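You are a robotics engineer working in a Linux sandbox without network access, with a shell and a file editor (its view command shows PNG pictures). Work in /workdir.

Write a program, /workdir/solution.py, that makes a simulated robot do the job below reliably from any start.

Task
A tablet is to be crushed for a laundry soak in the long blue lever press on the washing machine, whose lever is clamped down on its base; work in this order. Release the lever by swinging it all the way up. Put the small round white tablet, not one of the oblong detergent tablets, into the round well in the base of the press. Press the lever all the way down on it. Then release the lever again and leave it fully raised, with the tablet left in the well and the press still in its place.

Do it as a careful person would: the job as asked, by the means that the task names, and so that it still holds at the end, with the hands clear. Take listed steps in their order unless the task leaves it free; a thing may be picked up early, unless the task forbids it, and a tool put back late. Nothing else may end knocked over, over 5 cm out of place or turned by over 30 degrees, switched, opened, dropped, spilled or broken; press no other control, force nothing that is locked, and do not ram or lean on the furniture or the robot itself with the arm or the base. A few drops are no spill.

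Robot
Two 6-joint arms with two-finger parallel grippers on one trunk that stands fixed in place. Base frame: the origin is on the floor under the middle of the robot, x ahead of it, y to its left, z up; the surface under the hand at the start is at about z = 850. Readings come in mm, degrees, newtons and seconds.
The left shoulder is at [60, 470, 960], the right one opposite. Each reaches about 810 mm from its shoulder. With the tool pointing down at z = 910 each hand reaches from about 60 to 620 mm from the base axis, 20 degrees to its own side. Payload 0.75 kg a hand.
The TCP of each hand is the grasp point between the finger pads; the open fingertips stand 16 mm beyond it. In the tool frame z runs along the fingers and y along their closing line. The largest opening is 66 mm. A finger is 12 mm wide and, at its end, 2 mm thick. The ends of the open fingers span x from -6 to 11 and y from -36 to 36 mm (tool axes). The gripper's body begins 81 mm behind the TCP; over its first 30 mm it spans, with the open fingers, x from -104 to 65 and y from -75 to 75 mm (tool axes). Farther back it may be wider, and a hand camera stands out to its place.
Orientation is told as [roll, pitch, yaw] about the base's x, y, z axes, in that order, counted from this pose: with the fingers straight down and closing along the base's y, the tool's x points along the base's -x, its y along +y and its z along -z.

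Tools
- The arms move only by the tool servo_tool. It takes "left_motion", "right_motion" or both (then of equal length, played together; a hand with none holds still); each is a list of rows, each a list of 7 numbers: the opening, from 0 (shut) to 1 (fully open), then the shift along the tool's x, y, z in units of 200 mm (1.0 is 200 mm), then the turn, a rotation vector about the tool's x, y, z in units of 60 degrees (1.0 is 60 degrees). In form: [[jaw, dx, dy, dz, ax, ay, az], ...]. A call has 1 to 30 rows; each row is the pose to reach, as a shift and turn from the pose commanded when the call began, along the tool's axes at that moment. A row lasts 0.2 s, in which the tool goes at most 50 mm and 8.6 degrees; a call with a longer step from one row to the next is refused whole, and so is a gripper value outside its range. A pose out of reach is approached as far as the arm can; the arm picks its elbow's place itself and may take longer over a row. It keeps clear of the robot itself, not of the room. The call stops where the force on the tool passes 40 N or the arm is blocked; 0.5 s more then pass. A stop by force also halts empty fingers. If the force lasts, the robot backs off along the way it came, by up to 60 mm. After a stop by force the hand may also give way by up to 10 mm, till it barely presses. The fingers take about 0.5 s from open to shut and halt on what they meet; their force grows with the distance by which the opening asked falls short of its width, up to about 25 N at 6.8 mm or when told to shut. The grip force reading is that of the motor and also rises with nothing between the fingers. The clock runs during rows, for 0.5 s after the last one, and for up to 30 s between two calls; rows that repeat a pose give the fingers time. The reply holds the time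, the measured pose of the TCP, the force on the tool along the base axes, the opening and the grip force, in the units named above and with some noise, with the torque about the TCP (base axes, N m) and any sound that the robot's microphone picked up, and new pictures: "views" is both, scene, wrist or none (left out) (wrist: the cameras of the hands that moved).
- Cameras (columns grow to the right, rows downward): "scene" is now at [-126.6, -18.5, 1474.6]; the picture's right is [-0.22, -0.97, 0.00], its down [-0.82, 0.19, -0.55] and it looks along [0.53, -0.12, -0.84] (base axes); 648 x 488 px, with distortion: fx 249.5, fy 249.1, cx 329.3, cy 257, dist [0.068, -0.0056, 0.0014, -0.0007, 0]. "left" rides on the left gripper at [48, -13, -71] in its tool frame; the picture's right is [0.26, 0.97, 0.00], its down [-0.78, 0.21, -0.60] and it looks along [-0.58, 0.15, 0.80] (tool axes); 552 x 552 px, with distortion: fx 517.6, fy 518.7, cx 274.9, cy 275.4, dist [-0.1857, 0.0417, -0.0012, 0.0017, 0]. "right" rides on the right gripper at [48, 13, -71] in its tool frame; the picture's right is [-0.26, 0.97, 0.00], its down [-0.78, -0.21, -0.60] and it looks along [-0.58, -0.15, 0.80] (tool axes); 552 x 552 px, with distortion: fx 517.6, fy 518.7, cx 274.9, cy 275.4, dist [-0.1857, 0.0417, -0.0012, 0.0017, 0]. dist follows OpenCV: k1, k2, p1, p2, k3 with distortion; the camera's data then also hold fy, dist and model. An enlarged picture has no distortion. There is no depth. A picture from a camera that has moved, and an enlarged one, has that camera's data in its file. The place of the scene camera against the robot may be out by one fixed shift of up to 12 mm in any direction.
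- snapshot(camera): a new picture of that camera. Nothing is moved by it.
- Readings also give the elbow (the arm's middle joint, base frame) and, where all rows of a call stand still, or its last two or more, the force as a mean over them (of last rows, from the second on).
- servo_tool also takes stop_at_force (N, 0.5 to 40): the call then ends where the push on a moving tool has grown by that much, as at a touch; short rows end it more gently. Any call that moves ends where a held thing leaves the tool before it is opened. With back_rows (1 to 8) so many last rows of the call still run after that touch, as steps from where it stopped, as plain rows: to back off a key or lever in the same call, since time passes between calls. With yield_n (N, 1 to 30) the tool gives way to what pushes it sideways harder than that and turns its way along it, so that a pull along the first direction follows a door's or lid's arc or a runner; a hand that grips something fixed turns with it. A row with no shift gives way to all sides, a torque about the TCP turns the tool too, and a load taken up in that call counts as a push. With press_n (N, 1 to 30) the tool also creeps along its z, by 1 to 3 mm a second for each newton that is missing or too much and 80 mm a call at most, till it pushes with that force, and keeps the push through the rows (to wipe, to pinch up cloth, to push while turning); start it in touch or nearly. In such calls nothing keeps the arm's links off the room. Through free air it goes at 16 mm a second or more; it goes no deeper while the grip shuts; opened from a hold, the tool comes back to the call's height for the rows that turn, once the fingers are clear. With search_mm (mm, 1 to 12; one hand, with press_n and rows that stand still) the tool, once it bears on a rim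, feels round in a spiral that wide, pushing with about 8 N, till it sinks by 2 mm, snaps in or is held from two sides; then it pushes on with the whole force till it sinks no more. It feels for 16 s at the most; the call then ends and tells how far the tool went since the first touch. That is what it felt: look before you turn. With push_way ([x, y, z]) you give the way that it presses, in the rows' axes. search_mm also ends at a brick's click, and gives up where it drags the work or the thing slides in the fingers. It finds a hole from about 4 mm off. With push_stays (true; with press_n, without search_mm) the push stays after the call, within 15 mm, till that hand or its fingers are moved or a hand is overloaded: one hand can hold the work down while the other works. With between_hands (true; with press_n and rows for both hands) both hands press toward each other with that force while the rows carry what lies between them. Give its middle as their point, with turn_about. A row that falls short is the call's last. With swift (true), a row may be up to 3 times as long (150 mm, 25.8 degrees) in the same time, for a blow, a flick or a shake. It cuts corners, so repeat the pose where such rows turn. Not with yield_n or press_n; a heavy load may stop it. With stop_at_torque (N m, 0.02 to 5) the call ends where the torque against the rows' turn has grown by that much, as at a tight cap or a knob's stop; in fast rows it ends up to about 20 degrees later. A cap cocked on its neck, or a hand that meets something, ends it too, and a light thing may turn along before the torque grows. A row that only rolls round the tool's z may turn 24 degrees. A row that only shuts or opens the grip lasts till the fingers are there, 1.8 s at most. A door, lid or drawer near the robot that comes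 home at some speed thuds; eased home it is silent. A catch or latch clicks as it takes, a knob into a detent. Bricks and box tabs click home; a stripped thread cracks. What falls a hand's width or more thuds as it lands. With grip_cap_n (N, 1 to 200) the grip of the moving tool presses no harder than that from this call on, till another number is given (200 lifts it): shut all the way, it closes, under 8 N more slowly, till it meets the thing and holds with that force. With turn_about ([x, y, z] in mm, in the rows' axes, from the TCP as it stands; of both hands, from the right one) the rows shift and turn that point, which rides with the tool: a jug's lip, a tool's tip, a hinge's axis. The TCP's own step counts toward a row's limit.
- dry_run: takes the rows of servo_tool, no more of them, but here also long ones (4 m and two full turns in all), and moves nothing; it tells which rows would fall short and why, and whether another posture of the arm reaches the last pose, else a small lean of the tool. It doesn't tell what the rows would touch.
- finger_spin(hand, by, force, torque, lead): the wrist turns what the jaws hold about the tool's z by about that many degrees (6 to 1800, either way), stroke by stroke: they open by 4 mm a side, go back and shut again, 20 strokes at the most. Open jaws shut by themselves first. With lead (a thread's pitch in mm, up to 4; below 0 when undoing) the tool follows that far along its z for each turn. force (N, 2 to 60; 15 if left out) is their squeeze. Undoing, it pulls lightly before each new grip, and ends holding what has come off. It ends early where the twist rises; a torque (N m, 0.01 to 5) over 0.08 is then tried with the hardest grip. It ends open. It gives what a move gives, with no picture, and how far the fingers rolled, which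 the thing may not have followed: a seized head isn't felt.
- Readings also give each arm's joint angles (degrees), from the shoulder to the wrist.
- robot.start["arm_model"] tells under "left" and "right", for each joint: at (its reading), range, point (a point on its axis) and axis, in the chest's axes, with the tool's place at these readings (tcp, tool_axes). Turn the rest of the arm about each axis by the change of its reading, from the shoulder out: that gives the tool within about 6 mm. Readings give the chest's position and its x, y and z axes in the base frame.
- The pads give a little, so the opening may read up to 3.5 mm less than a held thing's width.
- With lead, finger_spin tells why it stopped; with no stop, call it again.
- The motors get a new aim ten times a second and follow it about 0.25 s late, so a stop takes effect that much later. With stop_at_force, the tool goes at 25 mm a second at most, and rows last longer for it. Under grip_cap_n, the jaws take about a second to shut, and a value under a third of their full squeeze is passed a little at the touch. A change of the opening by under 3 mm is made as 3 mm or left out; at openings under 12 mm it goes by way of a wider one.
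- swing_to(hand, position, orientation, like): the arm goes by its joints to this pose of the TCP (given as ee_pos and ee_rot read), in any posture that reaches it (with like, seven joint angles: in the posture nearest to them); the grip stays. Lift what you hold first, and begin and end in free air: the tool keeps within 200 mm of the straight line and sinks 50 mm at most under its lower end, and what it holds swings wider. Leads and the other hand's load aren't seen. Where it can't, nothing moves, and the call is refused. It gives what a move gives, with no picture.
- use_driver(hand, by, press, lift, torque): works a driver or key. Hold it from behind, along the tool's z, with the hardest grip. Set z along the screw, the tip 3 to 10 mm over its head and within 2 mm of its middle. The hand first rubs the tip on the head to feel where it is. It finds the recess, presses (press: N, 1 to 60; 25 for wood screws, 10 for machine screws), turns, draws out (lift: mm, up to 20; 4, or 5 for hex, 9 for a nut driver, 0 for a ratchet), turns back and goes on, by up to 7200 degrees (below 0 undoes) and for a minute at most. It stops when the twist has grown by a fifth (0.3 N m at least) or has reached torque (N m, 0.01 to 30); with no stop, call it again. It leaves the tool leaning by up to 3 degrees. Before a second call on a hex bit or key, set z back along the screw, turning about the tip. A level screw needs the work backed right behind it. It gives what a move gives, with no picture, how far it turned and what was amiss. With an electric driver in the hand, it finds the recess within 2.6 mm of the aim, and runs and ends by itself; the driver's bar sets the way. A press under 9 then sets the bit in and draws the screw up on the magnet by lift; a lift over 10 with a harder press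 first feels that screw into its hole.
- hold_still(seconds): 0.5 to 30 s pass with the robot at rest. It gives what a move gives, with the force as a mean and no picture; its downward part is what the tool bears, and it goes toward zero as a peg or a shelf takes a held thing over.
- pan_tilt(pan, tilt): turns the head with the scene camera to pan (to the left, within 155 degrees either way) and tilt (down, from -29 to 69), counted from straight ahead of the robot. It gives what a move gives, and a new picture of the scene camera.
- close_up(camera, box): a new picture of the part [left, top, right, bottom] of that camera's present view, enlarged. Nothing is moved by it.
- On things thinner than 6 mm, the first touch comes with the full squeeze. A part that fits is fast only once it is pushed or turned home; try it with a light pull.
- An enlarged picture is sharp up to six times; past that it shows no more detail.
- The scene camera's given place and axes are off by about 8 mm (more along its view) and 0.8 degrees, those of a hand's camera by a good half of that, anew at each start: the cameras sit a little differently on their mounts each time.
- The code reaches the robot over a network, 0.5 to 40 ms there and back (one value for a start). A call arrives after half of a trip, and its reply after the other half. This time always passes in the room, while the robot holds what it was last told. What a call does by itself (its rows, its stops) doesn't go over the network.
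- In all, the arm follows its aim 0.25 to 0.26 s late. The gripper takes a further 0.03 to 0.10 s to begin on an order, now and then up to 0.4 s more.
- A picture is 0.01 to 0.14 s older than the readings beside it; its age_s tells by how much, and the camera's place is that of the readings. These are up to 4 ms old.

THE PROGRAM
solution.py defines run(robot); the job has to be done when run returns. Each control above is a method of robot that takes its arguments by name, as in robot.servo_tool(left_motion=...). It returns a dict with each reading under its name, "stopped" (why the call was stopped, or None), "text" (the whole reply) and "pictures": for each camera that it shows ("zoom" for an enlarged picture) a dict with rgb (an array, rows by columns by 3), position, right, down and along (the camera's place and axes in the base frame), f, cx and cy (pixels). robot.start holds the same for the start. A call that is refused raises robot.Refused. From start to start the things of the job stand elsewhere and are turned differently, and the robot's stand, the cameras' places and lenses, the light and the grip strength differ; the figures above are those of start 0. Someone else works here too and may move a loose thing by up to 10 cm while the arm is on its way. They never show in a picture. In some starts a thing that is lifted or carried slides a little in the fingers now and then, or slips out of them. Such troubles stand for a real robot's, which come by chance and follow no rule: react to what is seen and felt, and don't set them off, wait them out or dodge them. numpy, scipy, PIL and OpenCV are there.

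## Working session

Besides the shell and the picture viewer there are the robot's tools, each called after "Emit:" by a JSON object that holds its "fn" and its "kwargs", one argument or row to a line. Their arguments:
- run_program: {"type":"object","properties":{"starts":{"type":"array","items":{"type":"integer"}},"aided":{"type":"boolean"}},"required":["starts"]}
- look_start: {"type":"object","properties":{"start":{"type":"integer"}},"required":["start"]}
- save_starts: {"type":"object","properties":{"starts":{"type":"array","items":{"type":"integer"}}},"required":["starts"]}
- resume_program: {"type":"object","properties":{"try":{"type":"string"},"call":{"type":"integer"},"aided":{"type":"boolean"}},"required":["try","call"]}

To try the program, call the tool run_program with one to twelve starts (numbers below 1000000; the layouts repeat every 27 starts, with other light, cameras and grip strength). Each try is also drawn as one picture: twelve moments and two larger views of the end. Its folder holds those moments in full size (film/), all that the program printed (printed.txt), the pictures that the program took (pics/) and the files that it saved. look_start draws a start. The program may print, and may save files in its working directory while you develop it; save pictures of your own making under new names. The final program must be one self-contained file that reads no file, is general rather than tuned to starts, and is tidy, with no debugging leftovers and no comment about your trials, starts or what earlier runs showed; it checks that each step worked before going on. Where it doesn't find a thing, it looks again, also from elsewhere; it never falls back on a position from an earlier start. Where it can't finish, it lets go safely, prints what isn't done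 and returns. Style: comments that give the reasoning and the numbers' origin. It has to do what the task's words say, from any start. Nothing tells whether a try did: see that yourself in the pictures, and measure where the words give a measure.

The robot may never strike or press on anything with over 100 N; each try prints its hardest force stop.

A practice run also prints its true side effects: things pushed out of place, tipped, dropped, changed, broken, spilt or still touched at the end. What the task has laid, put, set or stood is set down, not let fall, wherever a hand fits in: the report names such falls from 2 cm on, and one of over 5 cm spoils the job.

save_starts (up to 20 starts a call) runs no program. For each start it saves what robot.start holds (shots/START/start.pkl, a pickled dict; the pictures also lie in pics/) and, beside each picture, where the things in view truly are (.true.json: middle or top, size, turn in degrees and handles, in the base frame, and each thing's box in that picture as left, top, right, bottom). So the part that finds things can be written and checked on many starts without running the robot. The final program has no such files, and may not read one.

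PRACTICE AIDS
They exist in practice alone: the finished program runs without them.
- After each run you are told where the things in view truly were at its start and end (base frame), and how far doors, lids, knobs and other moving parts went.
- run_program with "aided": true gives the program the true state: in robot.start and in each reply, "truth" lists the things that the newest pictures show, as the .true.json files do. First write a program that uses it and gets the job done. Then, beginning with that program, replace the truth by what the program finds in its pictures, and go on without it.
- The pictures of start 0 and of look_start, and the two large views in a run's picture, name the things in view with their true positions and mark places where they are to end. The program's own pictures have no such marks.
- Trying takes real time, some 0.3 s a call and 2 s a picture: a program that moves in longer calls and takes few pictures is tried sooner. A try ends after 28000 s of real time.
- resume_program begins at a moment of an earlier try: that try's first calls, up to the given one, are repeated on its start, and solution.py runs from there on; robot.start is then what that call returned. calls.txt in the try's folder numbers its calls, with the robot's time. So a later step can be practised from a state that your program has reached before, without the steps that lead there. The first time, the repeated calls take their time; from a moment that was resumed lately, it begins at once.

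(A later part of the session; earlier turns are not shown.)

```bash
cd /workdir/dev; ls -la; wc -l p*.py; cat p1_geo.py p2_arm.py
```

```text
total 54676
drwxr-xr-x 2 agent agent     4096 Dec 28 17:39 .
drwxr-xr-x 7 agent agent     4096 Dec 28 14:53 ..
-rw-r--r-- 1 agent agent 26819759 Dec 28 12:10 V.pkl
-rw-r--r-- 1 agent agent 28718222 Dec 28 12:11 V3.pkl
-rw-r--r-- 1 agent agent     1241 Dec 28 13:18 an10.py
-rw-r--r-- 1 agent agent     1012 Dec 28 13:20 an11.py
-rw-r--r-- 1 agent agent      570 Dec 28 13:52 an12.py
-rw-r--r-- 1 agent agent     1235 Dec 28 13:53 an13.py
-rw-r--r-- 1 agent agent     2278 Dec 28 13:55 an14.py
-rw-r--r-- 1 agent agent     1983 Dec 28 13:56 an15.py
-rw-r--r-- 1 agent agent     1233 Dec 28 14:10 an16.py
-rw-r--r-- 1 agent agent      966 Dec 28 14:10 an17.py
-rw-r--r-- 1 agent agent      688 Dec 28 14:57 an18.py
-rw-r--r-- 1 agent agent      899 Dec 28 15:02 an19.py
-rw-r--r-- 1 agent agent      525 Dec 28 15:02 an20.py
-rw-r--r-- 1 agent agent      751 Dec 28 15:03 an21.py
-rw-r--r-- 1 agent agent     1371 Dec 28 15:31 an22.py
-rw-r--r-- 1 agent agent      648 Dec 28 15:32 an23.py
-rw-r--r-- 1 agent agent     1010 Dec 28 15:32 an24.py
-rw-r--r-- 1 agent agent      298 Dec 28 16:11 an25.py
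-rw-r--r-- 1 agent agent     1320 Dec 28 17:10 an26.py
-rw-r--r-- 1 agent agent     1062 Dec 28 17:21 an27.py
-rw-r--r-- 1 agent agent      906 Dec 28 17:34 an28.py
-rw-r--r-- 1 agent agent     1113 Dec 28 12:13 an3.py
-rw-r--r-- 1 agent agent      837 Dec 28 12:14 an4.py
-rw-r--r-- 1 agent agent      977 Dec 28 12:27 an5.py
-rw-r--r-- 1 agent agent     1088 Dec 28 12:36 an6.py
-rw-r--r-- 1 agent agent     1004 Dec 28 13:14 an7.py
-rw-r--r-- 1 agent agent     1088 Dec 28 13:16 an8.py
-rw-r--r-- 1 agent agent     1491 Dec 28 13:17 an9.py
-rw-r--r-- 1 agent agent     3438 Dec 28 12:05 base.py
-rw-r--r-- 1 agent agent      922 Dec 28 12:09 cal1.py
-rw-r--r-- 1 agent agent     2926 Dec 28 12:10 cal2.py
-rw-r--r-- 1 agent agent     3194 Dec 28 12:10 cal3.py
-rw-r--r-- 1 agent agent     3022 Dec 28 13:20 coll.py
-rw-r--r-- 1 agent agent     3486 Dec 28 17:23 dbg.py
-rw-r--r-- 1 agent agent      850 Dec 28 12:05 e1.py
-rw-r--r-- 1 agent agent     4479 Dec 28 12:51 e10.py
-rw-r--r-- 1 agent agent     3913 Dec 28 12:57 e11.py
-rw-r--r-- 1 agent agent     3466 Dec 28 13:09 e12.py
-rw-r--r-- 1 agent agent     2131 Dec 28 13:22 e13.py
-rw-r--r-- 1 agent agent     1319 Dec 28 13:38 e13f.py
-rw-r--r-- 1 agent agent     1980 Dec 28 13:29 e14.py
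-rw-r--r-- 1 agent agent     2113 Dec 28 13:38 e15.py
-rw-r--r-- 1 agent agent     2162 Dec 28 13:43 e16.py
-rw-r--r-- 1 agent agent      333 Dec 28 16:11 e17.py
-rw-r--r-- 1 agent agent      689 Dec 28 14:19 e18.py
-rw-r--r-- 1 agent agent     1032 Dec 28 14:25 e19.py
-rw-r--r-- 1 agent agent     1129 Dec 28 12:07 e2.py
-rw-r--r-- 1 agent agent      603 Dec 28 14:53 e20.py
-rw-r--r-- 1 agent agent     1590 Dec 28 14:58 e21.py
-rw-r--r-- 1 agent agent      734 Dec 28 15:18 e22.py
-rw-r--r-- 1 agent agent      368 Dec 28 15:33 e23.py
-rw-r--r-- 1 agent agent      682 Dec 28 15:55 e24.py
-rw-r--r-- 1 agent agent      664 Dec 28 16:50 e25.py
-rw-r--r-- 1 agent agent      409 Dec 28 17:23 e26.py
-rw-r--r-- 1 agent agent      656 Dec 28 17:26 e27.py
-rw-r--r-- 1 agent agent      718 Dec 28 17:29 e28.py
-rw-r--r-- 1 agent agent      439 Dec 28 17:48 e29.py
-rw-r--r-- 1 agent agent      662 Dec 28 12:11 e3.py
-rw-r--r-- 1 agent agent      877 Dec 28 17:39 e30.py
-rw-r--r-- 1 agent agent     1604 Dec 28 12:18 e4.py
-rw-r--r-- 1 agent agent     2090 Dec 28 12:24 e5.py
-rw-r--r-- 1 agent agent     2660 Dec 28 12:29 e6.py
-rw-r--r-- 1 agent agent     3005 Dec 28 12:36 e7.py
-rw-r--r-- 1 agent agent     3210 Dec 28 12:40 e8.py
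-rw-r--r-- 1 agent agent     3873 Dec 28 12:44 e9.py
-rw-r--r-- 1 agent agent     3276 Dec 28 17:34 fake.py
-rw-r--r-- 1 agent agent     2853 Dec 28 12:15 fing.py
-rw-r--r-- 1 agent agent     2564 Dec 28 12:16 fing2.py
-rw-r--r-- 1 agent agent      838 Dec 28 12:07 kin.py
-rwxr-xr-x 1 agent agent       55 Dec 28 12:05 mk.sh
-rw-r--r-- 1 agent agent      379 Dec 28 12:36 off.py
-rw-r--r-- 1 agent agent     4829 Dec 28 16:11 p1_geo.py
-rw-r--r-- 1 agent agent    14367 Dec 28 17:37 p2_arm.py
-rw-r--r-- 1 agent agent    16910 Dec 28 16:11 p3_press.py
-rw-r--r-- 1 agent agent    14227 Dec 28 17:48 p4_lever.py
-rw-r--r-- 1 agent agent     3910 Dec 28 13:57 p4_old.py
-rw-r--r-- 1 agent agent    13363 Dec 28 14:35 p4_old2.py
-rw-r--r-- 1 agent agent    13989 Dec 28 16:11 p4_old3.py
-rw-r--r-- 1 agent agent    14872 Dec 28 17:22 p4_pinch.py
-rw-r--r-- 1 agent agent     1368 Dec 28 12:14 reach.py
-rw-r--r-- 1 agent agent     2059 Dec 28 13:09 setup12.py
-rw-r--r-- 1 agent agent      720 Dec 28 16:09 t_draw.py
-rw-r--r-- 1 agent agent     1072 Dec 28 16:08 t_look.py
-rw-r--r-- 1 agent agent     1029 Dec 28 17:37 t_plan.py
-rw-r--r-- 1 agent agent      387 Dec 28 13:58 t_rough.py
-rw-r--r-- 1 agent agent      463 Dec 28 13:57 t_rough2.py
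-rw-r--r-- 1 agent agent     4273 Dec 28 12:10 vis0.py
  120 p1_geo.py
  279 p2_arm.py
  303 p3_press.py
  245 p4_lever.py
   83 p4_old.py
  251 p4_old2.py
  268 p4_old3.py
  278 p4_pinch.py
 1827 total
from itertools import product

import cv2
import numpy as np
from scipy.ndimage import gaussian_filter, map_coordinates
from scipy.optimize import least_squares

# ------------------------------------------------------------------ geometry
# Millimetres and degrees throughout. A pose is (position, rotation matrix).

UP = np.array([0.0, 0.0, 1.0])
TOOL_DOWN = np.diag([-1.0, 1.0, -1.0])      # the tool's axes at roll = pitch = yaw = 0
TOP_Z = 850.0                               # top of the washing machine


class Trouble(Exception):
    """A step that can't be finished; the text says what isn't done."""


class Slip(Exception):
    """Something didn't go as planned; letting go, looking again and starting over may mend it."""


def check(condition, complaint):
    if not condition:
        raise Slip(complaint)


def turn(x=0.0, y=0.0, z=0.0):
    """Rotation matrix of a rotation vector."""
    return cv2.Rodrigues(np.radians([x, y, z]))[0]


def rotvec(rot):
    return np.degrees(cv2.Rodrigues(np.ascontiguousarray(rot))[0].ravel())


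def unit(v):
    return v / np.maximum(np.linalg.norm(v, axis=-1, keepdims=True), 1e-9)


def from_rpy(rpy):
    return turn(z=rpy[2]) @ turn(y=rpy[1]) @ turn(x=rpy[0]) @ TOOL_DOWN


def to_rpy(rot):
    m = rot @ TOOL_DOWN
    return np.degrees([np.arctan2(m[2, 1], m[2, 2]), -np.arcsin(m[2, 0]), np.arctan2(m[1, 0], m[0, 0])])


def leaning(tilt, heading):
    """Tool axes with the fingers `tilt` off straight down, pointing toward `heading`.

    The jaws close level and the camera is on the upper side, from where it
    looks down past the fingertips at the work.
    """
    return turn(z=heading) @ turn(y=-tilt) @ TOOL_DOWN @ turn(z=180)


class Camera:
    """A picture with its lens and a pose (columns of `axes`: right, down, along)."""

    def __init__(self, picture, position=None, axes=None):
        self.picture = picture
        self.position = np.array(picture["position"], float) if position is None else position
        self.axes = np.column_stack([picture[k] for k in ("right", "down", "along")]) if axes is None else axes
        self.focal = np.array([picture["f"], picture.get("fy", picture["f"])], float)
        self.centre = np.array([picture["cx"], picture["cy"]], float)
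        self.dist = np.array(picture.get("dist", np.zeros(5)), float)

    def nudged(self, error, about=None):
        """The camera shifted by error[:3] and turned by error[3:] about a point (its own place)."""
        about = self.position if about is None else about
        rot = turn(*error[3:])
        return Camera(self.picture, about + rot @ (self.position - about) + error[:3], rot @ self.axes)

    def within(self, origin, rot):
        """The same camera, told in the frame that has this pose."""
        return Camera(self.picture, (self.position - origin) @ rot, rot.T @ self.axes)

    def project(self, points):
        local = (np.atleast_2d(points) - self.position) @ self.axes
        x, y = (local[:, :2] / np.maximum(local[:, 2:], 1.0)).T
        k1, k2, p1, p2, k3 = self.dist
        r2 = x * x + y * y
        k = 1 + r2 * (k1 + r2 * (k2 + r2 * k3))
        bent = np.column_stack([x * k + 2 * p1 * x * y + p2 * (r2 + 2 * x * x),
                                y * k + p1 * (r2 + 2 * y * y) + 2 * p2 * x * y])
        return bent * self.focal + self.centre

    def on_level(self, pixels, z):
        """The points at height z that these pixels show."""
        bent = (np.atleast_2d(pixels).astype(float) - self.centre) / self.focal
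        flat = cv2.undistortPoints(bent[:, None], np.eye(3), self.dist)[:, 0]
        rays = np.column_stack([flat, np.ones(len(flat))]) @ self.axes.T
        return self.position + rays * ((z - self.position[2]) / np.minimum(rays[:, 2:], -1e-3))


def sample(image, pixels, outside=np.nan):
    return map_coordinates(image, [pixels[..., 1], pixels[..., 0]], order=1, cval=outside)


def find_steps(image, pixels, normals, reach, least, allowed):
    """Seek along each normal, within `reach` pixels, the steepest rise of `image`.

    allowed(before, after) gets the pixels 4 px either side of each candidate.
    Returns which normals met a rise of `least` per pixel, and where.
    """
    offsets = np.arange(-reach - 1, reach + 1.5)
    line = pixels[:, None] + normals[:, None] * offsets[:, None]
    slope = np.nan_to_num(np.gradient(sample(image, line), axis=1))
    side = 4 * normals[:, None]
    score = np.where(allowed(line - side, line + side), slope, 0)
    best = score[:, 1:-1].argmax(axis=1) + 1
    rows = np.arange(len(best))
    a, b, c = slope[rows, best - 1], slope[rows, best], slope[rows, best + 1]
    found = (score[rows, best] > least) & (b >= a) & (b >= c)
    peak = offsets[best] + 0.5 * (a - c) / np.minimum(a - 2 * b + c, -1e-6)
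    return found, pixels + normals * peak[:, None]


# ------------------------------------------------------------------ the arms

FULL_OPEN = 66.0
# Each joint is a spring with friction. Unloaded, its command lies SAG beyond
# its reading, and DRAG farther in the direction in which it last moved
# (measured with slow staircase moves).
SAG = np.array([0.0, -1.5, -0.05, 0.0, 0.0, 0.0])
DRAG = np.array([0.2, 1.2, 0.45, 0.2, 0.3, 0.2])
STIFFNESS = np.array([2.5, 3.4, 4.7, 0.9, 2.0, 0.26])       # N m a degree: force readings against lags
# Outline of a fingertip as the hand camera sees it: tool x, distance outward
# from the gripping face, tool z (fitted to pictures of the open hand).
FINGER_OUTLINE = np.array([[11.9, 6.7, -2.0], [7.9, 0.0, 16.0], [-2.5, 0.0, 16.0], [-6.7, 0.0, -9.0]])
HEEL = np.array([-2.5, 0.0, 16.0])          # its corner away from the camera: lowest when the hand leans
# High up and off to its own side, an arm hides nothing from the scene camera.
PARK = np.array([25.0, -10.0, 85.0, 0.0, 75.0, 40.0])


def play(moves, **options):
    """Play joint commands as rows: equally many for each arm in `moves`. False if the robot stopped the call."""
    arms = list(moves)
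    path, ahead = [np.array([arm.command for arm in arms])], list(np.stack([moves[arm] for arm in arms], axis=1))
    while ahead:                            # steps are cut until each is within a row's 50 mm and 8.6 degrees
        size = np.abs(ahead[0] - path[-1]).max() / 12
        for arm, before, after in zip(arms, path[-1], ahead[0]):
            (p0, r0), (p1, r1) = arm.forward(before), arm.forward(after)
            size = max(size, np.linalg.norm(p1 - p0) / 48, np.linalg.norm(rotvec(r1 @ r0.T)) / 8.3)
        if size > 1:
            ahead[:1] = np.linspace(path[-1], ahead[0], int(size) + 2)[1:]
        else:
            path.append(ahead.pop(0))
    for first in range(1, len(path), 30):
        chunk, motions = np.array(path[first:first + 30]), {}
        for arm, commands in zip(arms, chunk.transpose(1, 0, 2)):
            p0, r0 = arm.forward(arm.command)
            rows = [[arm.opening / FULL_OPEN, *((p - p0) @ r0 / 200), *(rotvec(r0.T @ r) / 60)]
                    for p, r in map(arm.forward, commands)]
            motions[arm.side + "_motion"] = np.array(rows).tolist()
        try:
            reply = arms[0].robot.servo_tool(**motions, **options)
        except arms[0].robot.Refused as refusal:
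            raise Slip(f"a move was refused ({refusal})")
        for arm, command in zip(arms, chunk[-1]):
            arm.read(reply)
            arm.command = arm.q + SAG if reply["stopped"] else command
        if reply["stopped"]:
            print(reply["stopped"])
            return False
    return True


class Arm:
    """One arm, driven in joint space so that its friction can be allowed for.

    `offset` is the estimate of true minus read joint angles; the poses given
    to and returned by this class are true ones.
    """

    JOINTS = [0, 1, 3, 4, 5, 6]             # the third of the seven readings is a dummy

    def __init__(self, robot, side):
        self.robot, self.side = robot, side
        self.sign = 1 if side == "left" else -1
        model = robot.start["arm_model"][side]
        chest = np.array(robot.start["chest axes"]).T
        origin = np.array(robot.start["chest position"])
        self.at = np.array(model["at"])[self.JOINTS]
        self.limits = np.array(model["range"])[self.JOINTS].T + [[4], [-4]]
        self.points = np.array(model["point"])[self.JOINTS] @ chest.T + origin
        self.axes = unit(np.array(model["axis"])[self.JOINTS] @ chest.T)
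        self.tcp = chest @ model["tcp"] + origin
        u, _, vt = np.linalg.svd(chest @ np.array(model["tool_axes"]).T)
        self.tool = u @ vt
        self.shoulder = self.points[1]
        self.offset = np.zeros(6)
        self.opening = FULL_OPEN
        self.read(robot.start)
        self.command = self.q + SAG
        self.mount = Camera(robot.start["pictures"][side]).within(*self.forward(self.q))

    def read(self, reply):
        """Take in a reply. The tool's pose is told more finely than the joints, so they are refined by it."""
        self.reply = reply
        rough = np.array(reply[self.side + "_joint angles"])[self.JOINTS]
        told = np.array(reply[self.side + "_ee_pos"]), from_rpy(reply[self.side + "_ee_rot"])
        self.q = self.inverse(*told, rough, bounded=False)[0]
        self.width = reply[self.side + "_gripper_width"]
        self.force = np.array(reply[self.side + "_wrist_force"], float)
        self.torque = np.array(reply[self.side + "_wrist_torque"], float)

    def forward(self, q, jacobian=False):
        rot, shift, axes, points = np.eye(3), np.zeros(3), [], []
        for axis, point, angle in zip(self.axes, self.points, q - self.at):
            axes.append(rot @ axis)
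            points.append(rot @ point + shift)
            rot = rot @ turn(*(axis * angle))
            shift = points[-1] - rot @ point
        tcp = rot @ self.tcp + shift
        if not jacobian:
            return tcp, rot @ self.tool
        return tcp, rot @ self.tool, np.hstack([np.radians(np.cross(axes, tcp - np.array(points))), axes]).T

    def inverse(self, position, rot, q, bounded=True):
        """Joint angles near q for a pose, and by how much they miss it (a degree counts as 2 mm)."""
        weight = np.array([1, 1, 1, 2, 2, 2.0])
        for _ in range(40):
            now, now_rot, jac = self.forward(q, jacobian=True)
            miss = np.r_[position - now, rotvec(rot @ now_rot.T)] * weight
            jac = jac * weight[:, None]
            step = np.linalg.solve(jac.T @ jac + 0.02 * np.eye(6), jac.T @ miss)
            if np.abs(step).max() < 0.005:
                break
            q = q + step * min(1, 15 / np.abs(step).max())
            if bounded:
                q = np.clip(q, *self.limits)
        return q, np.linalg.norm(miss)

    def joints_for(self, position, rot, near=None):
        """Joint readings at which the tool truly has this pose, and the miss."""
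        q, miss = self.inverse(np.asarray(position, float), rot, (self.q if near is None else near) + self.offset)
        return q - self.offset, miss

    def pivot(self, q, point, position, edge):
        """Joint readings near q that put a point of the tool at a position, its jaws' faces along `edge`.

        Shoulder and elbow stay as they are. Their friction is ten times that
        of the other joints, and shows in the force reading when they move.
        """
        q = q + self.offset
        for _ in range(12):
            tcp, rot, jac = self.forward(q, jacobian=True)
            spin = np.radians(jac[3:].T)
            jac = np.column_stack([jac[:3].T + np.cross(spin, rot @ point), 100 * np.cross(spin, rot[:, 1]) @ edge]).T
            jac[:, 1:3] = 0
            miss = np.r_[position - tcp - rot @ point, -100 * rot[:, 1] @ edge]
            q = np.clip(q + np.linalg.solve(jac.T @ jac + 0.01 * np.eye(6), jac.T @ miss), *self.limits)
        check(np.linalg.norm(miss) < 3, "the lever is out of reach")
        return q - self.offset

    def posture_for(self, position, rot):
        """Joint readings for a pose far from the present one; the wrist roll may lie anywhere between its stops."""
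        way = position - self.shoulder
        pan = np.degrees(np.arctan2(-self.sign * way[1], way[0]))
        found = [self.joints_for(position, rot, np.array([pan, 30, 70, forearm, 60, roll]))
                 for forearm, roll in product((-70, 0, 70), (-120, 0, 120))]
        q, miss = min(found, key=lambda f: f[1] + 10 * (f[0][4] < 0))       # one wrist branch throughout
        check(miss < 6, f"the {self.side} hand can't reach {np.round(position)}")
        return q

    @property
    def pose(self):
        return self.forward(self.q + self.offset)

    def camera(self, picture, offset=None):
        position, rot = self.forward(self.q + (self.offset if offset is None else offset))
        return Camera(picture, position + rot @ self.mount.position, rot @ self.mount.axes)

    def snapshot(self):
        """A picture with fresh readings beside it, since the joints creep at rest."""
        self.send([self.command], views="wrist")
        return self.reply["pictures"][self.side]

    def send(self, commands, **options):
        return play({self: commands}, **options)

    def strain(self, q, force, at=(0, 0, 0), torque=0):
        """How far the commands must lie beyond the joints for a point of the tool to push and twist (N mm) so hard."""
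        _, rot, jac = self.forward(q + self.offset, jacobian=True)
        return (np.degrees(jac[:3]).T @ force + jac[3:].T @ (np.cross(rot @ at, force) + torque)) / 1000 / STIFFNESS

    def follow(self, poses, **options):
        """Pass through true poses, one a row, each joint led by the lag that its direction of travel needs."""
        path = [self.q]
        for position, rot in poses:
            q, miss = self.joints_for(position, rot, path[-1])
            check(miss < 6, f"the {self.side} hand can't reach {np.round(position)}")
            path.append(q)
        return self.track(path[1:], **options)

    def travel(self, goal, **options):
        """Straight move in joint space, some degrees a row."""
        rows = int((np.abs(goal - self.q) / [3, 3, 4, 6, 6, 8]).max()) + 1
        return self.track(np.linspace(self.q, goal, rows + 1)[1:], **options)

    def track(self, path, **options):
        q, lag, commands = self.q, self.command - self.q, []
        for ahead in path:
            # A tenth of the dead zone's travel is enough to call it a reversal.
            lag = np.clip(lag + 10 * (ahead - q), SAG - DRAG, SAG + DRAG)
            commands.append(ahead + lag)
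            q = ahead
        return self.send(commands + commands[-1:], **options)

    def go(self, position, rot=None, step=20.0, **options):
        """Straight move, `step` mm a row."""
        p0, r0 = self.pose
        swing = np.zeros(3) if rot is None else rotvec(rot @ r0.T)
        rows = int(max(np.linalg.norm(position - p0) / step, np.linalg.norm(swing) / 5)) + 1
        return self.follow([(p0 + (position - p0) * k, turn(*(swing * k)) @ r0)
                            for k in np.arange(1, rows + 1) / rows], **options)

    def settle(self, position, rot, within=1.0, tries=6):
        """Trim the pose by the readings. A joint that must reverse gets most of its dead zone at once."""
        goal = self.joints_for(position, rot)[0]
        for _ in range(tries):
            if np.linalg.norm(self.pose[0] - position) < within:
                return True
            error, lag = goal - self.q, self.command - self.q
            way = np.sign(error) * (np.abs(error) > 0.05)
            lag = np.where(way * (lag - SAG) < 0.7 * DRAG * np.abs(way), SAG + 0.7 * DRAG * way, lag)
            lag = np.clip(lag, SAG - 1.3 * DRAG - 0.3, SAG + 1.3 * DRAG + 0.3)
            if not self.send([goal + lag] * 2):
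                break
        return np.linalg.norm(self.pose[0] - position) < within

    def jaws(self, opening, rows=4, **options):
        self.opening = float(np.clip(opening, 0, FULL_OPEN))
        return self.send([self.command] * rows, **options)

    def swing(self, q):
        """Joint move through free air. Its goal is absolute, so the commanded pose is known again after it."""
        position, rot = self.forward(q)
        self.read(self.robot.swing_to(hand=self.side, position=position.tolist(), orientation=to_rpy(rot).tolist(),
                                      like=np.insert(q, 2, 0.0).tolist()))
        self.command = q

    def park(self):
        self.opening = FULL_OPEN
        self.travel(PARK)
        self.swing(PARK)

    def finger_lines(self, width):
        """Points on the outline of both fingertips, and the outline's direction at them."""
        points, ways = [], []
        for side in (-1, 1):
            corners = (FINGER_OUTLINE + [0, width / 2, 0]) * [1, side, 1]
            for a, b, count in zip(corners, corners[1:], (10, 5, 10)):
                points += [a + (b - a) * t for t in np.linspace(0.15, 0.85, count)]
                ways += [side * (b - a)] * count
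        return np.array(points), np.array(ways)

    def find_mount(self, pictures):
        """Measure where the camera sits against the fingertips, from pictures of the open hand.

        The mount is off by several millimetres, more than the tablet is
        thick. The fingers are black in every picture, so the brightest of all
        shows them against something light.
        """
        bright = gaussian_filter(np.max([p["rgb"].max(axis=2) for p in pictures], axis=0).astype(float), 1)
        points, ways = self.finger_lines(self.width)
        error, spread = np.zeros(6), np.array([3.5, 3.0, 5.0, 0.3, 0.3, 0.3])
        for reach in (50, 25, 12, 6):
            camera = self.mount.nudged(error)
            pixels = camera.project(points)
            normals = unit(camera.project(points + 0.01 * ways) - pixels) @ [[0, 1], [-1, 0]]
            found, edges = find_steps(bright, pixels, normals, reach, 6,
                                      lambda a, b: (sample(bright, a) < 105) & (sample(bright, b) > 90))

            def misfit(e):
                return np.r_[((self.mount.nudged(e).project(points) - edges) * normals).sum(axis=1)[found], e / spread]

            error = least_squares(misfit, error, loss="soft_l1", f_scale=reach / 6).x
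        fitting = (np.abs(misfit(error)[:-6]) < 2).sum()
        if fitting >= 35:
            self.mount = self.mount.nudged(error)
        return fitting >= 35

    def finger_mask(self, shape):
        """Where the fingers cover the picture, with 6 px to spare."""
        mask = np.zeros(shape, np.uint8)
        for side in (-1, 1):
            root = [[24, 0, -40], [24, 28, -40], [-14, 0, -50], [-14, 28, -50]]
            corners = (np.vstack([FINGER_OUTLINE, root]) + [0, self.width / 2, 0]) * [1, side, 1]
            between = np.vstack([corners[[1, 2]].repeat(4, axis=0) * (1 - t) + np.tile(corners[4:], (2, 1)) * t
                                 for t in (0.3, 0.5, 0.7)])
            pixels = self.mount.project(np.vstack([corners[:4], between]))
            cv2.fillConvexPoly(mask, cv2.convexHull(np.clip(pixels, -3000, 3000).astype(np.int32)), 1)
        return cv2.dilate(mask, np.ones((13, 13), np.uint8)).astype(float)
```

```bash
cd /workdir/dev; cat p4_lever.py; cat e29.py; cat e26.py; cat dbg.py
```

```text
# ------------------------------------------------------------------ the lever
# The press weighs 4 N and stands loose, and its hinge takes 2 to 4 N m. So the
# left hand pins the base down with a fingertip while the right one works the
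# lever, its jaws open. A low lever is lifted or pushed down by its end. Pushing
# a high one would slide the press, so there the jaws straddle it from the side
# and turn it like a spanner, with hardly any force left over.

BASE_TOP = 12.0
WEIGHT, SLIDING = 4.0, 0.35                 # of the press, in newtons, and its friction on the machine
# Newtons with which the fingertip pins the base between strokes and during
# them: friction shows in the force reading, and the robot stops a call at 40.
RESTING, PINNING = 12.0, 31.0
TABLE_SHARE = 4.0
# Where it pins the base (x, y, tilt, heading, roll) for raising and for lowering:
# as far from the edge that the press would tip over as leaves the hands 10 mm.
HOLDS = {1: (-62, 13, 49, 105, 90), -1: (7, 29, 40, 90, 55)}
LOW = 30.0                                  # under this angle the spanner hand would meet the soap or the machine
LEVER_LENGTH, LEVER_MIDDLE, LEVER_HALF = 190.0, 1.0, 5.2    # its mid-plane lies 1 mm over the hinge
WRIST = np.array([0, 0, -200.0])            # where the wrist's axes meet, in tool axes
FINGER_MIDDLE = 2.7                         # tool x
# Tool axes against the lowered lever. From the front: one finger over the
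# other, the camera to the right. From the side: the jaws close along the
# lever, the camera is underneath.
FROM_FRONT = np.array([[0, 0, 1.0], [-1, 0, 0], [0, -1, 0]])
FROM_SIDE = np.array([[0, -1, 0], [0, 0, 1.0], [-1, 0, 0]])
END_RADIUS, SPANNER_RADIUS = 177.0, 145.0   # where the fingertip, and the middle of the jaws, meet the lever
SPANNER = np.array([FINGER_MIDDLE, 0, -5.0])                # point of the tool that is in the lever's near side
# The roll against the lever at which both fingers touch it (66 mm apart and 18
# wide there, the lever 10 thick), and that which leaves 9 mm either side.
BITING, SLACK = 24.5, 40.0
TWIST = 1400.0                              # N mm: the soft wrist roll lags 5 degrees by it, and counts as blocked from 8 on


class LeverWork:
    """One spell of work on the lever, from coming in to backing out."""

    def __init__(self, world, goal):
        self.world, self.goal = world, goal
        self.way = 1 if goal > 0 else -1
        self.hand, self.holder = world.arms["right"], world.arms["left"]
        self.pinning, self.trim = False, np.zeros(6)
        self.ways_out = {self.hand: [], self.holder: []}    # the poses by which each hand came in

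    # The holding hand.

    def hold_pose(self, back=0.0, up=0.0):
        x, y, tilt, heading, roll = HOLDS[self.way]
        rot = self.world.frame()[1] @ leaning(tilt, -heading) @ turn(z=roll)
        return self.world.place([x, y, BASE_TOP + up]) - rot @ (HEEL + [0, 0, back]), rot

    def fingertip(self):
        position, rot = self.holder.pose
        return position + rot @ HEEL

    def pressing(self, newtons, against=np.zeros(3)):
        """The command with which the holding hand stays put, presses down this hard, and meets a push on the press."""
        level = against * [1, 1, 0]
        back = -unit(level) * np.clip(np.linalg.norm(level) - TABLE_SHARE, 0, 0.4 * newtons)
        return self.pinned + SAG + self.trim + self.holder.strain(self.pinned, back - newtons * UP, HEEL)

    def set_trim(self):
        """Friction in shoulder and elbow slants the force reading, which would reach the robot's limit sooner."""
        holder = self.holder
        self.pinned = holder.q
        holder.send([self.pressing(RESTING)] * 3)
        print('rest',holder.force,end='')
        self.trim = self.trim + holder.strain(holder.q, holder.force - RESTING * UP, WRIST) * [0, 1, 1, 0, 0, 0]

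    def pin(self):
        world, holder = self.world, self.holder
        position, rot = self.hold_pose(back=80)
        self.ways_out[holder] = [position + [0, 80, 60], position]
        holder.opening = FULL_OPEN          # shut, the fingers fill the picture
        check(holder.travel(holder.posture_for(self.ways_out[holder][0], rot)), "the way to the base is blocked")
        for back in (80, 42):
            check(holder.go(*self.hold_pose(back)), "the way to the base is blocked")
            world.look(holder)
        world.touch()
        holder.jaws(0, rows=2)
        self.pinning = True
        check(holder.go(*self.hold_pose(up=6), step=10), "the way to the base is blocked")
        holder.settle(*self.hold_pose(up=6), within=1.5)
        check(holder.go(*self.hold_pose(up=-2), step=4), "the base was met too early")
        self.set_trim()
        check(abs(self.fingertip()[2] - TOP_Z - BASE_TOP) < 6, "the fingertip isn't on the base")

    def unpin(self):
        holder = self.holder
        if self.pinning:
            self.pinning, self.pinned = False, holder.q
            holder.send([self.pressing(0)] * 2)
            holder.go(holder.pose[0] + 8 * UP)
        if self.ways_out[holder]:
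            self.withdraw(holder)
            holder.park()

    # The working hand.

    def withdraw(self, arm):
        while self.ways_out[arm]:
            arm.go(self.ways_out[arm].pop())

    def on_lever(self, angle, radius, aside=0.0, above=0.0):
        """A point of the lever when it stands at this angle."""
        return self.world.place(HINGE + turn(y=angle) @ [-radius, aside, LEVER_MIDDLE + above])

    def come_in(self, pose, looks):
        """Bring the hand along its fingers to pose(), looking at the press from (distance, roll) on the way."""
        world, hand = self.world, self.hand

        def backed(distance, roll=0.0):
            position, rot = pose()
            return position - distance * rot[:, 2] + 0.4 * (distance - 25) * UP, rot @ turn(z=roll)

        self.ways_out[hand] = [backed(100)[0]]
        check(hand.travel(hand.posture_for(*backed(*looks[0]))), "the way to the lever is blocked")
        world.look(hand, angle_spread=3)
        for view in looks[1:]:
            check(hand.go(*backed(*view)), "the way to the lever is blocked")
            world.look(hand, angle_spread=2)
        if looks[-1][1]:
            check(hand.travel(hand.posture_for(*backed(looks[-1][0]))), "the hand can't roll")
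        check(hand.go(*backed(25)), "the way to the lever is blocked")
        self.ways_out[hand].append(hand.pose[0])
        check(hand.go(*pose(), step=10), "the fingers met the lever")
        hand.settle(*pose(), within=1.5, tries=3)
        self.pinned, self.lag = self.holder.q, np.clip(hand.command - hand.q - SAG, -DRAG, DRAG)

    def stroke(self, path, pushes, at, twists=None, moving=1):
        """Pass through joint readings, a point of the tool pushing so; the other hand pins the base to match."""
        world, hand, tip = self.world, self.hand, self.fingertip()
        q, commands, holds = hand.q, [], []
        for ahead, push, twist in zip(path, pushes, twists or [0] * len(path)):
            self.lag, q = np.clip(self.lag + 10 * (ahead - q), -DRAG, DRAG) * moving, ahead
            commands.append(q + SAG + self.lag + hand.strain(q, push, at, twist))
            holds.append(self.pressing(min(RESTING + 4 * np.linalg.norm(push), PINNING), push))
        undisturbed = play({hand: commands, self.holder: holds})
        world.state[:2] += (self.fingertip() - tip)[:2]     # the press goes with the fingertip
        check(self.fingertip()[2] > tip[2] - 5, "the fingertip slid off the base")
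        return undisturbed

    def leave(self, angle):
        """Draw the fingers away from the lever, which is now at about this angle."""
        position, rot = self.hand.pose
        self.ways_out[self.hand] = [position - 90 * rot[:, 2] + 30 * UP, position - 35 * rot[:, 2]]
        self.withdraw(self.hand)
        self.world.angle = np.clip(angle, 0, LEVER_TRAVEL)
        self.world.loosen(5, 2)

    def by_its_end(self, aim):
        """Lift the lever's end on the lower finger, or push it down with the back of that finger."""
        world, hand, way = self.world, self.hand, self.way
        tip = np.array([FINGER_MIDDLE, FULL_OPEN / 2 + 1 - way, 16])
        if way > 0:                         # close to the robot, a flatter hand would meet the robot's own table
            dip = np.interp(world.state[0], [385, 430], [34, 24])
        else:                               # the wrist alone makes the stroke, so the hand ends some 45 degrees steep
            dip = np.interp(world.angle, [0, LOW], [36, 11])

        def contact(angle, rot, gap=0.0):
            """Where the fingertip is; off the lever's face, if the lever's end rests on the finger."""
            slope = np.degrees(np.arcsin(-rot[2, 2])) - 15 * (way < 0)      # the finger's back rises by 15 degrees
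            gap += (LEVER_LENGTH - END_RADIUS) * np.tan(np.radians(max(way * (slope - angle), 0)))
            return self.on_lever(angle, END_RADIUS, above=-way * (LEVER_HALF + gap))

        def pose():
            rot = world.frame()[1] @ turn(y=dip) @ FROM_FRONT
            return contact(world.angle, rot, gap=4) - rot @ tip, rot

        self.come_in(pose, looks=[(100, 0), (40, 0)])
        across = world.frame()[1][:, 1]
        steps = int(abs(aim - world.angle) / 4.5) + 1
        angles = np.r_[world.angle, np.linspace(world.angle, aim, steps + 1), aim, aim, aim]
        loads = np.r_[0.4, np.ones(steps + 2), 0.4, 0]
        path, pushes = [hand.q], []
        for angle, load in zip(angles, loads):
            rot = hand.forward(path[-1] + hand.offset)[1]
            path.append(hand.pivot(path[-1], tip, contact(angle, rot, gap=4 * (load == 0)), across))
            # Nearly upright, the push stays within the fingertip's friction and slides the press least.
            push = np.array([0.25 * (way > 0), 0, way])
            pushes.append(world.frame()[1] @ push * load * world.friction / END_RADIUS / abs(push @ turn(y=angle)[:, 2]))
        undisturbed = self.stroke(path[1:], pushes, tip, moving=np.array([1, 0, 0, 1, 1, 1]))
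        print(f'end {world.angle:.1f}>{aim:.0f} F{np.round(self.holder.force)}',tru(world))
        self.leave(aim)
        check(undisturbed, "a stroke was stopped")

    def as_spanner(self, aim):
        """Straddle the lever from the side, roll the hand until both fingers bite, and carry on round the hinge."""
        world, hand, way = self.world, self.hand, self.way

        def pose(angle=None, roll=SLACK):
            angle = world.angle if angle is None else angle
            # Low down the hand leans over, clear of the soap; high up toward the robot, for reach.
            skew = np.interp(angle, [LOW, LEVER_TRAVEL], [-12, 12])
            rot = world.frame()[1] @ turn(y=angle) @ turn(x=skew) @ turn(y=-way * roll) @ FROM_SIDE
            return self.on_lever(angle, SPANNER_RADIUS, aside=-15) - rot @ SPANNER, rot

        def move(angles, rolls, loads):
            """One call. Returns by how many degrees the hand's place round the hinge, and its roll, stay behind."""
            path, pushes, twists = [hand.q], [], []
            for angle, roll, load in zip(*np.broadcast_arrays(angles, rolls, loads)):
                q, miss = hand.joints_for(*pose(angle, roll), path[-1])
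                check(miss < 6, "the lever is out of reach")
                axes = world.frame()[1] @ turn(y=angle)
                lean = np.interp(angle, [60, 85], [0, 6]) if way > 0 else np.interp(angle, [30, 70], [4, 10])
                path.append(q)
                pushes.append(load * axes @ [lean, 0, way * (world.friction - TWIST) / SPANNER_RADIUS])
                twists.append(load * way * TWIST * axes[:, 1])
            self.blocked = not self.stroke(path[1:], pushes, SPANNER, twists)
            (goal, goal_rot), (position, rot) = pose(angle, roll), hand.pose
            behind = (goal + goal_rot @ SPANNER - position - rot @ SPANNER) @ axes[:, 2] / SPANNER_RADIUS
            off=(position+rot@SPANNER-goal-goal_rot@SPANNER)@axes
            print(f'  a{angle:.0f} r{roll:.1f} f{world.friction:.0f} b{way*np.degrees(behind):.1f} {way * rotvec(goal_rot @ rot.T) @ rot[:, 2]:.1f} L6 {(hand.command-hand.q)[5]:.1f} off{np.round(off[:2])} F{np.linalg.norm(hand.force):.0f} H{np.round(self.holder.force)} {np.round(self.fingertip()-self.holder.forward(self.pinned+self.holder.offset)[0]-self.holder.pose[1]@HEEL)}',tru(world))
            return way * np.degrees(behind), way * rotvec(goal_rot @ rot.T) @ rot[:, 2]

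        # From underneath, the camera would see only the lever, against the ceiling: it looks from on top first.
        self.come_in(pose, looks=[(100, 160 - world.angle + way * SLACK)])
        angle = world.angle
        behind, unrolled = move(angle, [SLACK - 6, BITING + 3, BITING + 1, BITING + 1], [0, 0, 0.3, 0.6])
        angle, roll = angle - way * behind, BITING + 1 + unrolled - behind
        biting, lever = roll, angle
        for _ in range(16):
            # The roll is soft and mustn't lag much, so each call is short and starts from where the last one got to.
            left = way * (aim - lever)
            step = np.clip(left - 2 * (aim == LEVER_TRAVEL), 2.5, 10)
            ahead = np.linspace(angle, angle + way * step, 2 + int(step / 3))
            behind, unrolled = move(ahead, roll, 1)
            angle, roll = ahead[-1] - way * behind, roll + unrolled - behind
            lever = angle - way * (roll - biting)
            if aim == LEVER_TRAVEL and (lever > aim + 5 or lever > aim - 5 and unrolled > 1.7):
                break                       # the lever has met its stop
            if aim != LEVER_TRAVEL and way * (aim - lever) < 2:
                break
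            if not self.blocked:
                world.friction += 260 * unrolled + 220 * behind
        move(angle, [roll + 2, roll + 8, SLACK, SLACK], 0)
        self.leave(lever)

    def side_look(self):
        world, hand = self.world, self.hand
        hand.opening = FULL_OPEN
        check(hand.travel(hand.posture_for(*world.side_view(hand))), "the way to the lever is blocked")
        world.look(hand, angle_spread=5)
        print(f'side view {world.angle:.1f} {world.state[:3]-world.home}')
def run(robot):
    W,j=load_state(robot,'039_start8',32);W.friction=3600
    j.trim=np.zeros(6);tip=j.fingertip();j.set_trim();print(j.trim)
    try:j.as_spanner(100)
    except Slip as e:print(e,j.hand.q);return
    j.side_look();j.unpin();save_state(W,j)
    j=LeverWork(W,0);j.pin();save_state(W,j)
    try:j.as_spanner(33)
    except Slip as e:print(e,j.hand.q);return
    j.side_look();save_state(W,j);j.by_its_end(-3);j.side_look()
def run(robot):
    robot=Counted(robot)
    arms={s:Arm(robot,s) for s in('left','right')};W=World(robot,arms)
    for s,a in arms.items():
        a.swing(PARK);a.find_mount([robot.start['pictures'][s],a.snapshot()])
    W.survey();W.friction=3000
    j=LeverWork(W,100);j.side_look();j.pin();save_state(W,j);j.by_its_end(31);j.side_look();save_state(W,j)
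    j.as_spanner(92);j.side_look();save_state(W,j)

import pickle
from PIL import Image
np.set_printoptions(precision=1,suppress=True,linewidth=200)
CNT=[0]
def dbg_fit(W,tag,ok=None):
    (cam,ang),edges,fit,z,share,qs=W.debug
    im=cam.picture['rgb'].copy()
    pts=np.vstack([contour(cam.position,press_parts(ang),edges.marks)[0],edges.rim])
    for (u,v),f,e in zip(cam.project(pts),fit,edges.expected):
        if abs(u)<3000 and abs(v)<3000: cv2.circle(im,(round(u),round(v)),2,(0,255,0) if f else (255,0,0) if e else (255,255,0),-1)
    CNT[0]+=1;Image.fromarray(im).save(f'fit_{CNT[0]:02d}_{tag}.png')
    if not ok or tag=='scene' or max(qs)<.65:print(f'  {CNT[0]}{tag[0]}{"" if ok else " BAD"} q{max(qs):.2f} z{z@z:.0f} a{ang:.1f} {W.state[:3]}',end=';' if ok else '\n')
def rep(a,tag,W=None,goal=None):
    p,R=a.pose
    s=f'{tag} t={a.reply["time"]} p={p}'
    if goal is not None: s+=f' err={p-goal}'
    print(s+f' lag={a.command-a.q} F={a.force} T={a.reply[a.side+"_wrist_torque"]} w={a.width} g={a.reply[a.side+"_gripper_force"]}', [l for l in a.reply['text'].split('\n') if 'sound' in l or 'heard' in l or 'click' in l] or '')
_upd=World.update
def _update(self,picture,arm=None,*a,**k):
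    ok=_upd(self,picture,arm,*a,**k);dbg_fit(self,arm.side if arm else 'scene',ok)
    return ok
World.update=_update
LOOKS=[]
def _update(self,picture,arm=None,*a,**k):
    LOOKS.append(dict(picture=picture,side=arm and arm.side,q=arm and arm.q,width=arm and arm.width,mount=arm and (arm.mount.position,arm.mount.axes),args=(a,k),state=self.state.copy(),cov=self.covariance.copy(),angle=self.angle))
    pickle.dump(LOOKS.pop(),open(f'look_{CNT[0]+1:02d}.pkl','wb'))
    ok=_upd(self,picture,arm,*a,**k);dbg_fit(self,arm.side if arm else 'scene',ok)
    return ok
World.update=_update
def tru(W):
    if 'truth' not in W.robot.start:return ''
    T=W.robot.snapshot(camera='scene')['truth']
    return ' '.join(f"L{t['now']}" if 'now' in t else f"P{t['centre'][0]:.0f},{t['centre'][1]:.0f}/{t['yaw']+90:.0f}{'/T'+str(t['tilt']) if t['tilt'] else ''}" for t in T if t['name'] in('pill crusher','crusher lever') and 'centre' in t)
class Counted:
    def __init__(s,r,n=0): s.__dict__.update(r=r,n=n,start=r.start,Refused=r.Refused)
    def __getattr__(s,k):
        if k.startswith('__'):raise AttributeError(k)
        f=getattr(s.r,k)
        def g(**a):
            out=f(**a);s.n+=1;return out
        return g
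def _plain(o):
    d={k:v for k,v in o.__dict__.items() if k not in('robot','arms','world','hand','holder','reply','debug','ways_out','mount')}
    if 'mount' in o.__dict__:d['mount']=dict(o.mount.__dict__)
    return d
def save_state(W,job=None,tag=''):
    n=W.robot.n
    pickle.dump(dict(W=_plain(W),arms={s:_plain(a) for s,a in W.arms.items()},job=job and dict(_plain(job),_exits={a.side:v for a,v in job.ways_out.items()})),open(f'state_{n}.pkl','wb'))
    print(f'[{n}]',end=' ')
def load_state(robot,run,n):
    d=pickle.load(open(f'/workdir/runs/{run}/state_{n}.pkl','rb'));robot=Counted(robot,n);arms={}
    for s in d['arms']:
        a=arms[s]=Arm.__new__(Arm);a.__dict__.update(d['arms'][s]);a.robot=robot;a.reply=robot.start
        m=Camera.__new__(Camera);m.__dict__.update(a.mount);a.mount=m
    W=World.__new__(World);W.__dict__.update(d['W']);W.robot=robot;W.arms=arms;job=None
    if d['job']:
        job=LeverWork.__new__(LeverWork);job.__dict__.update(d['job']);job.world=W;job.hand=arms['right'];job.holder=arms['left'];job.ways_out={arms[s]:v for s,v in job._exits.items()}
    return W,job
```

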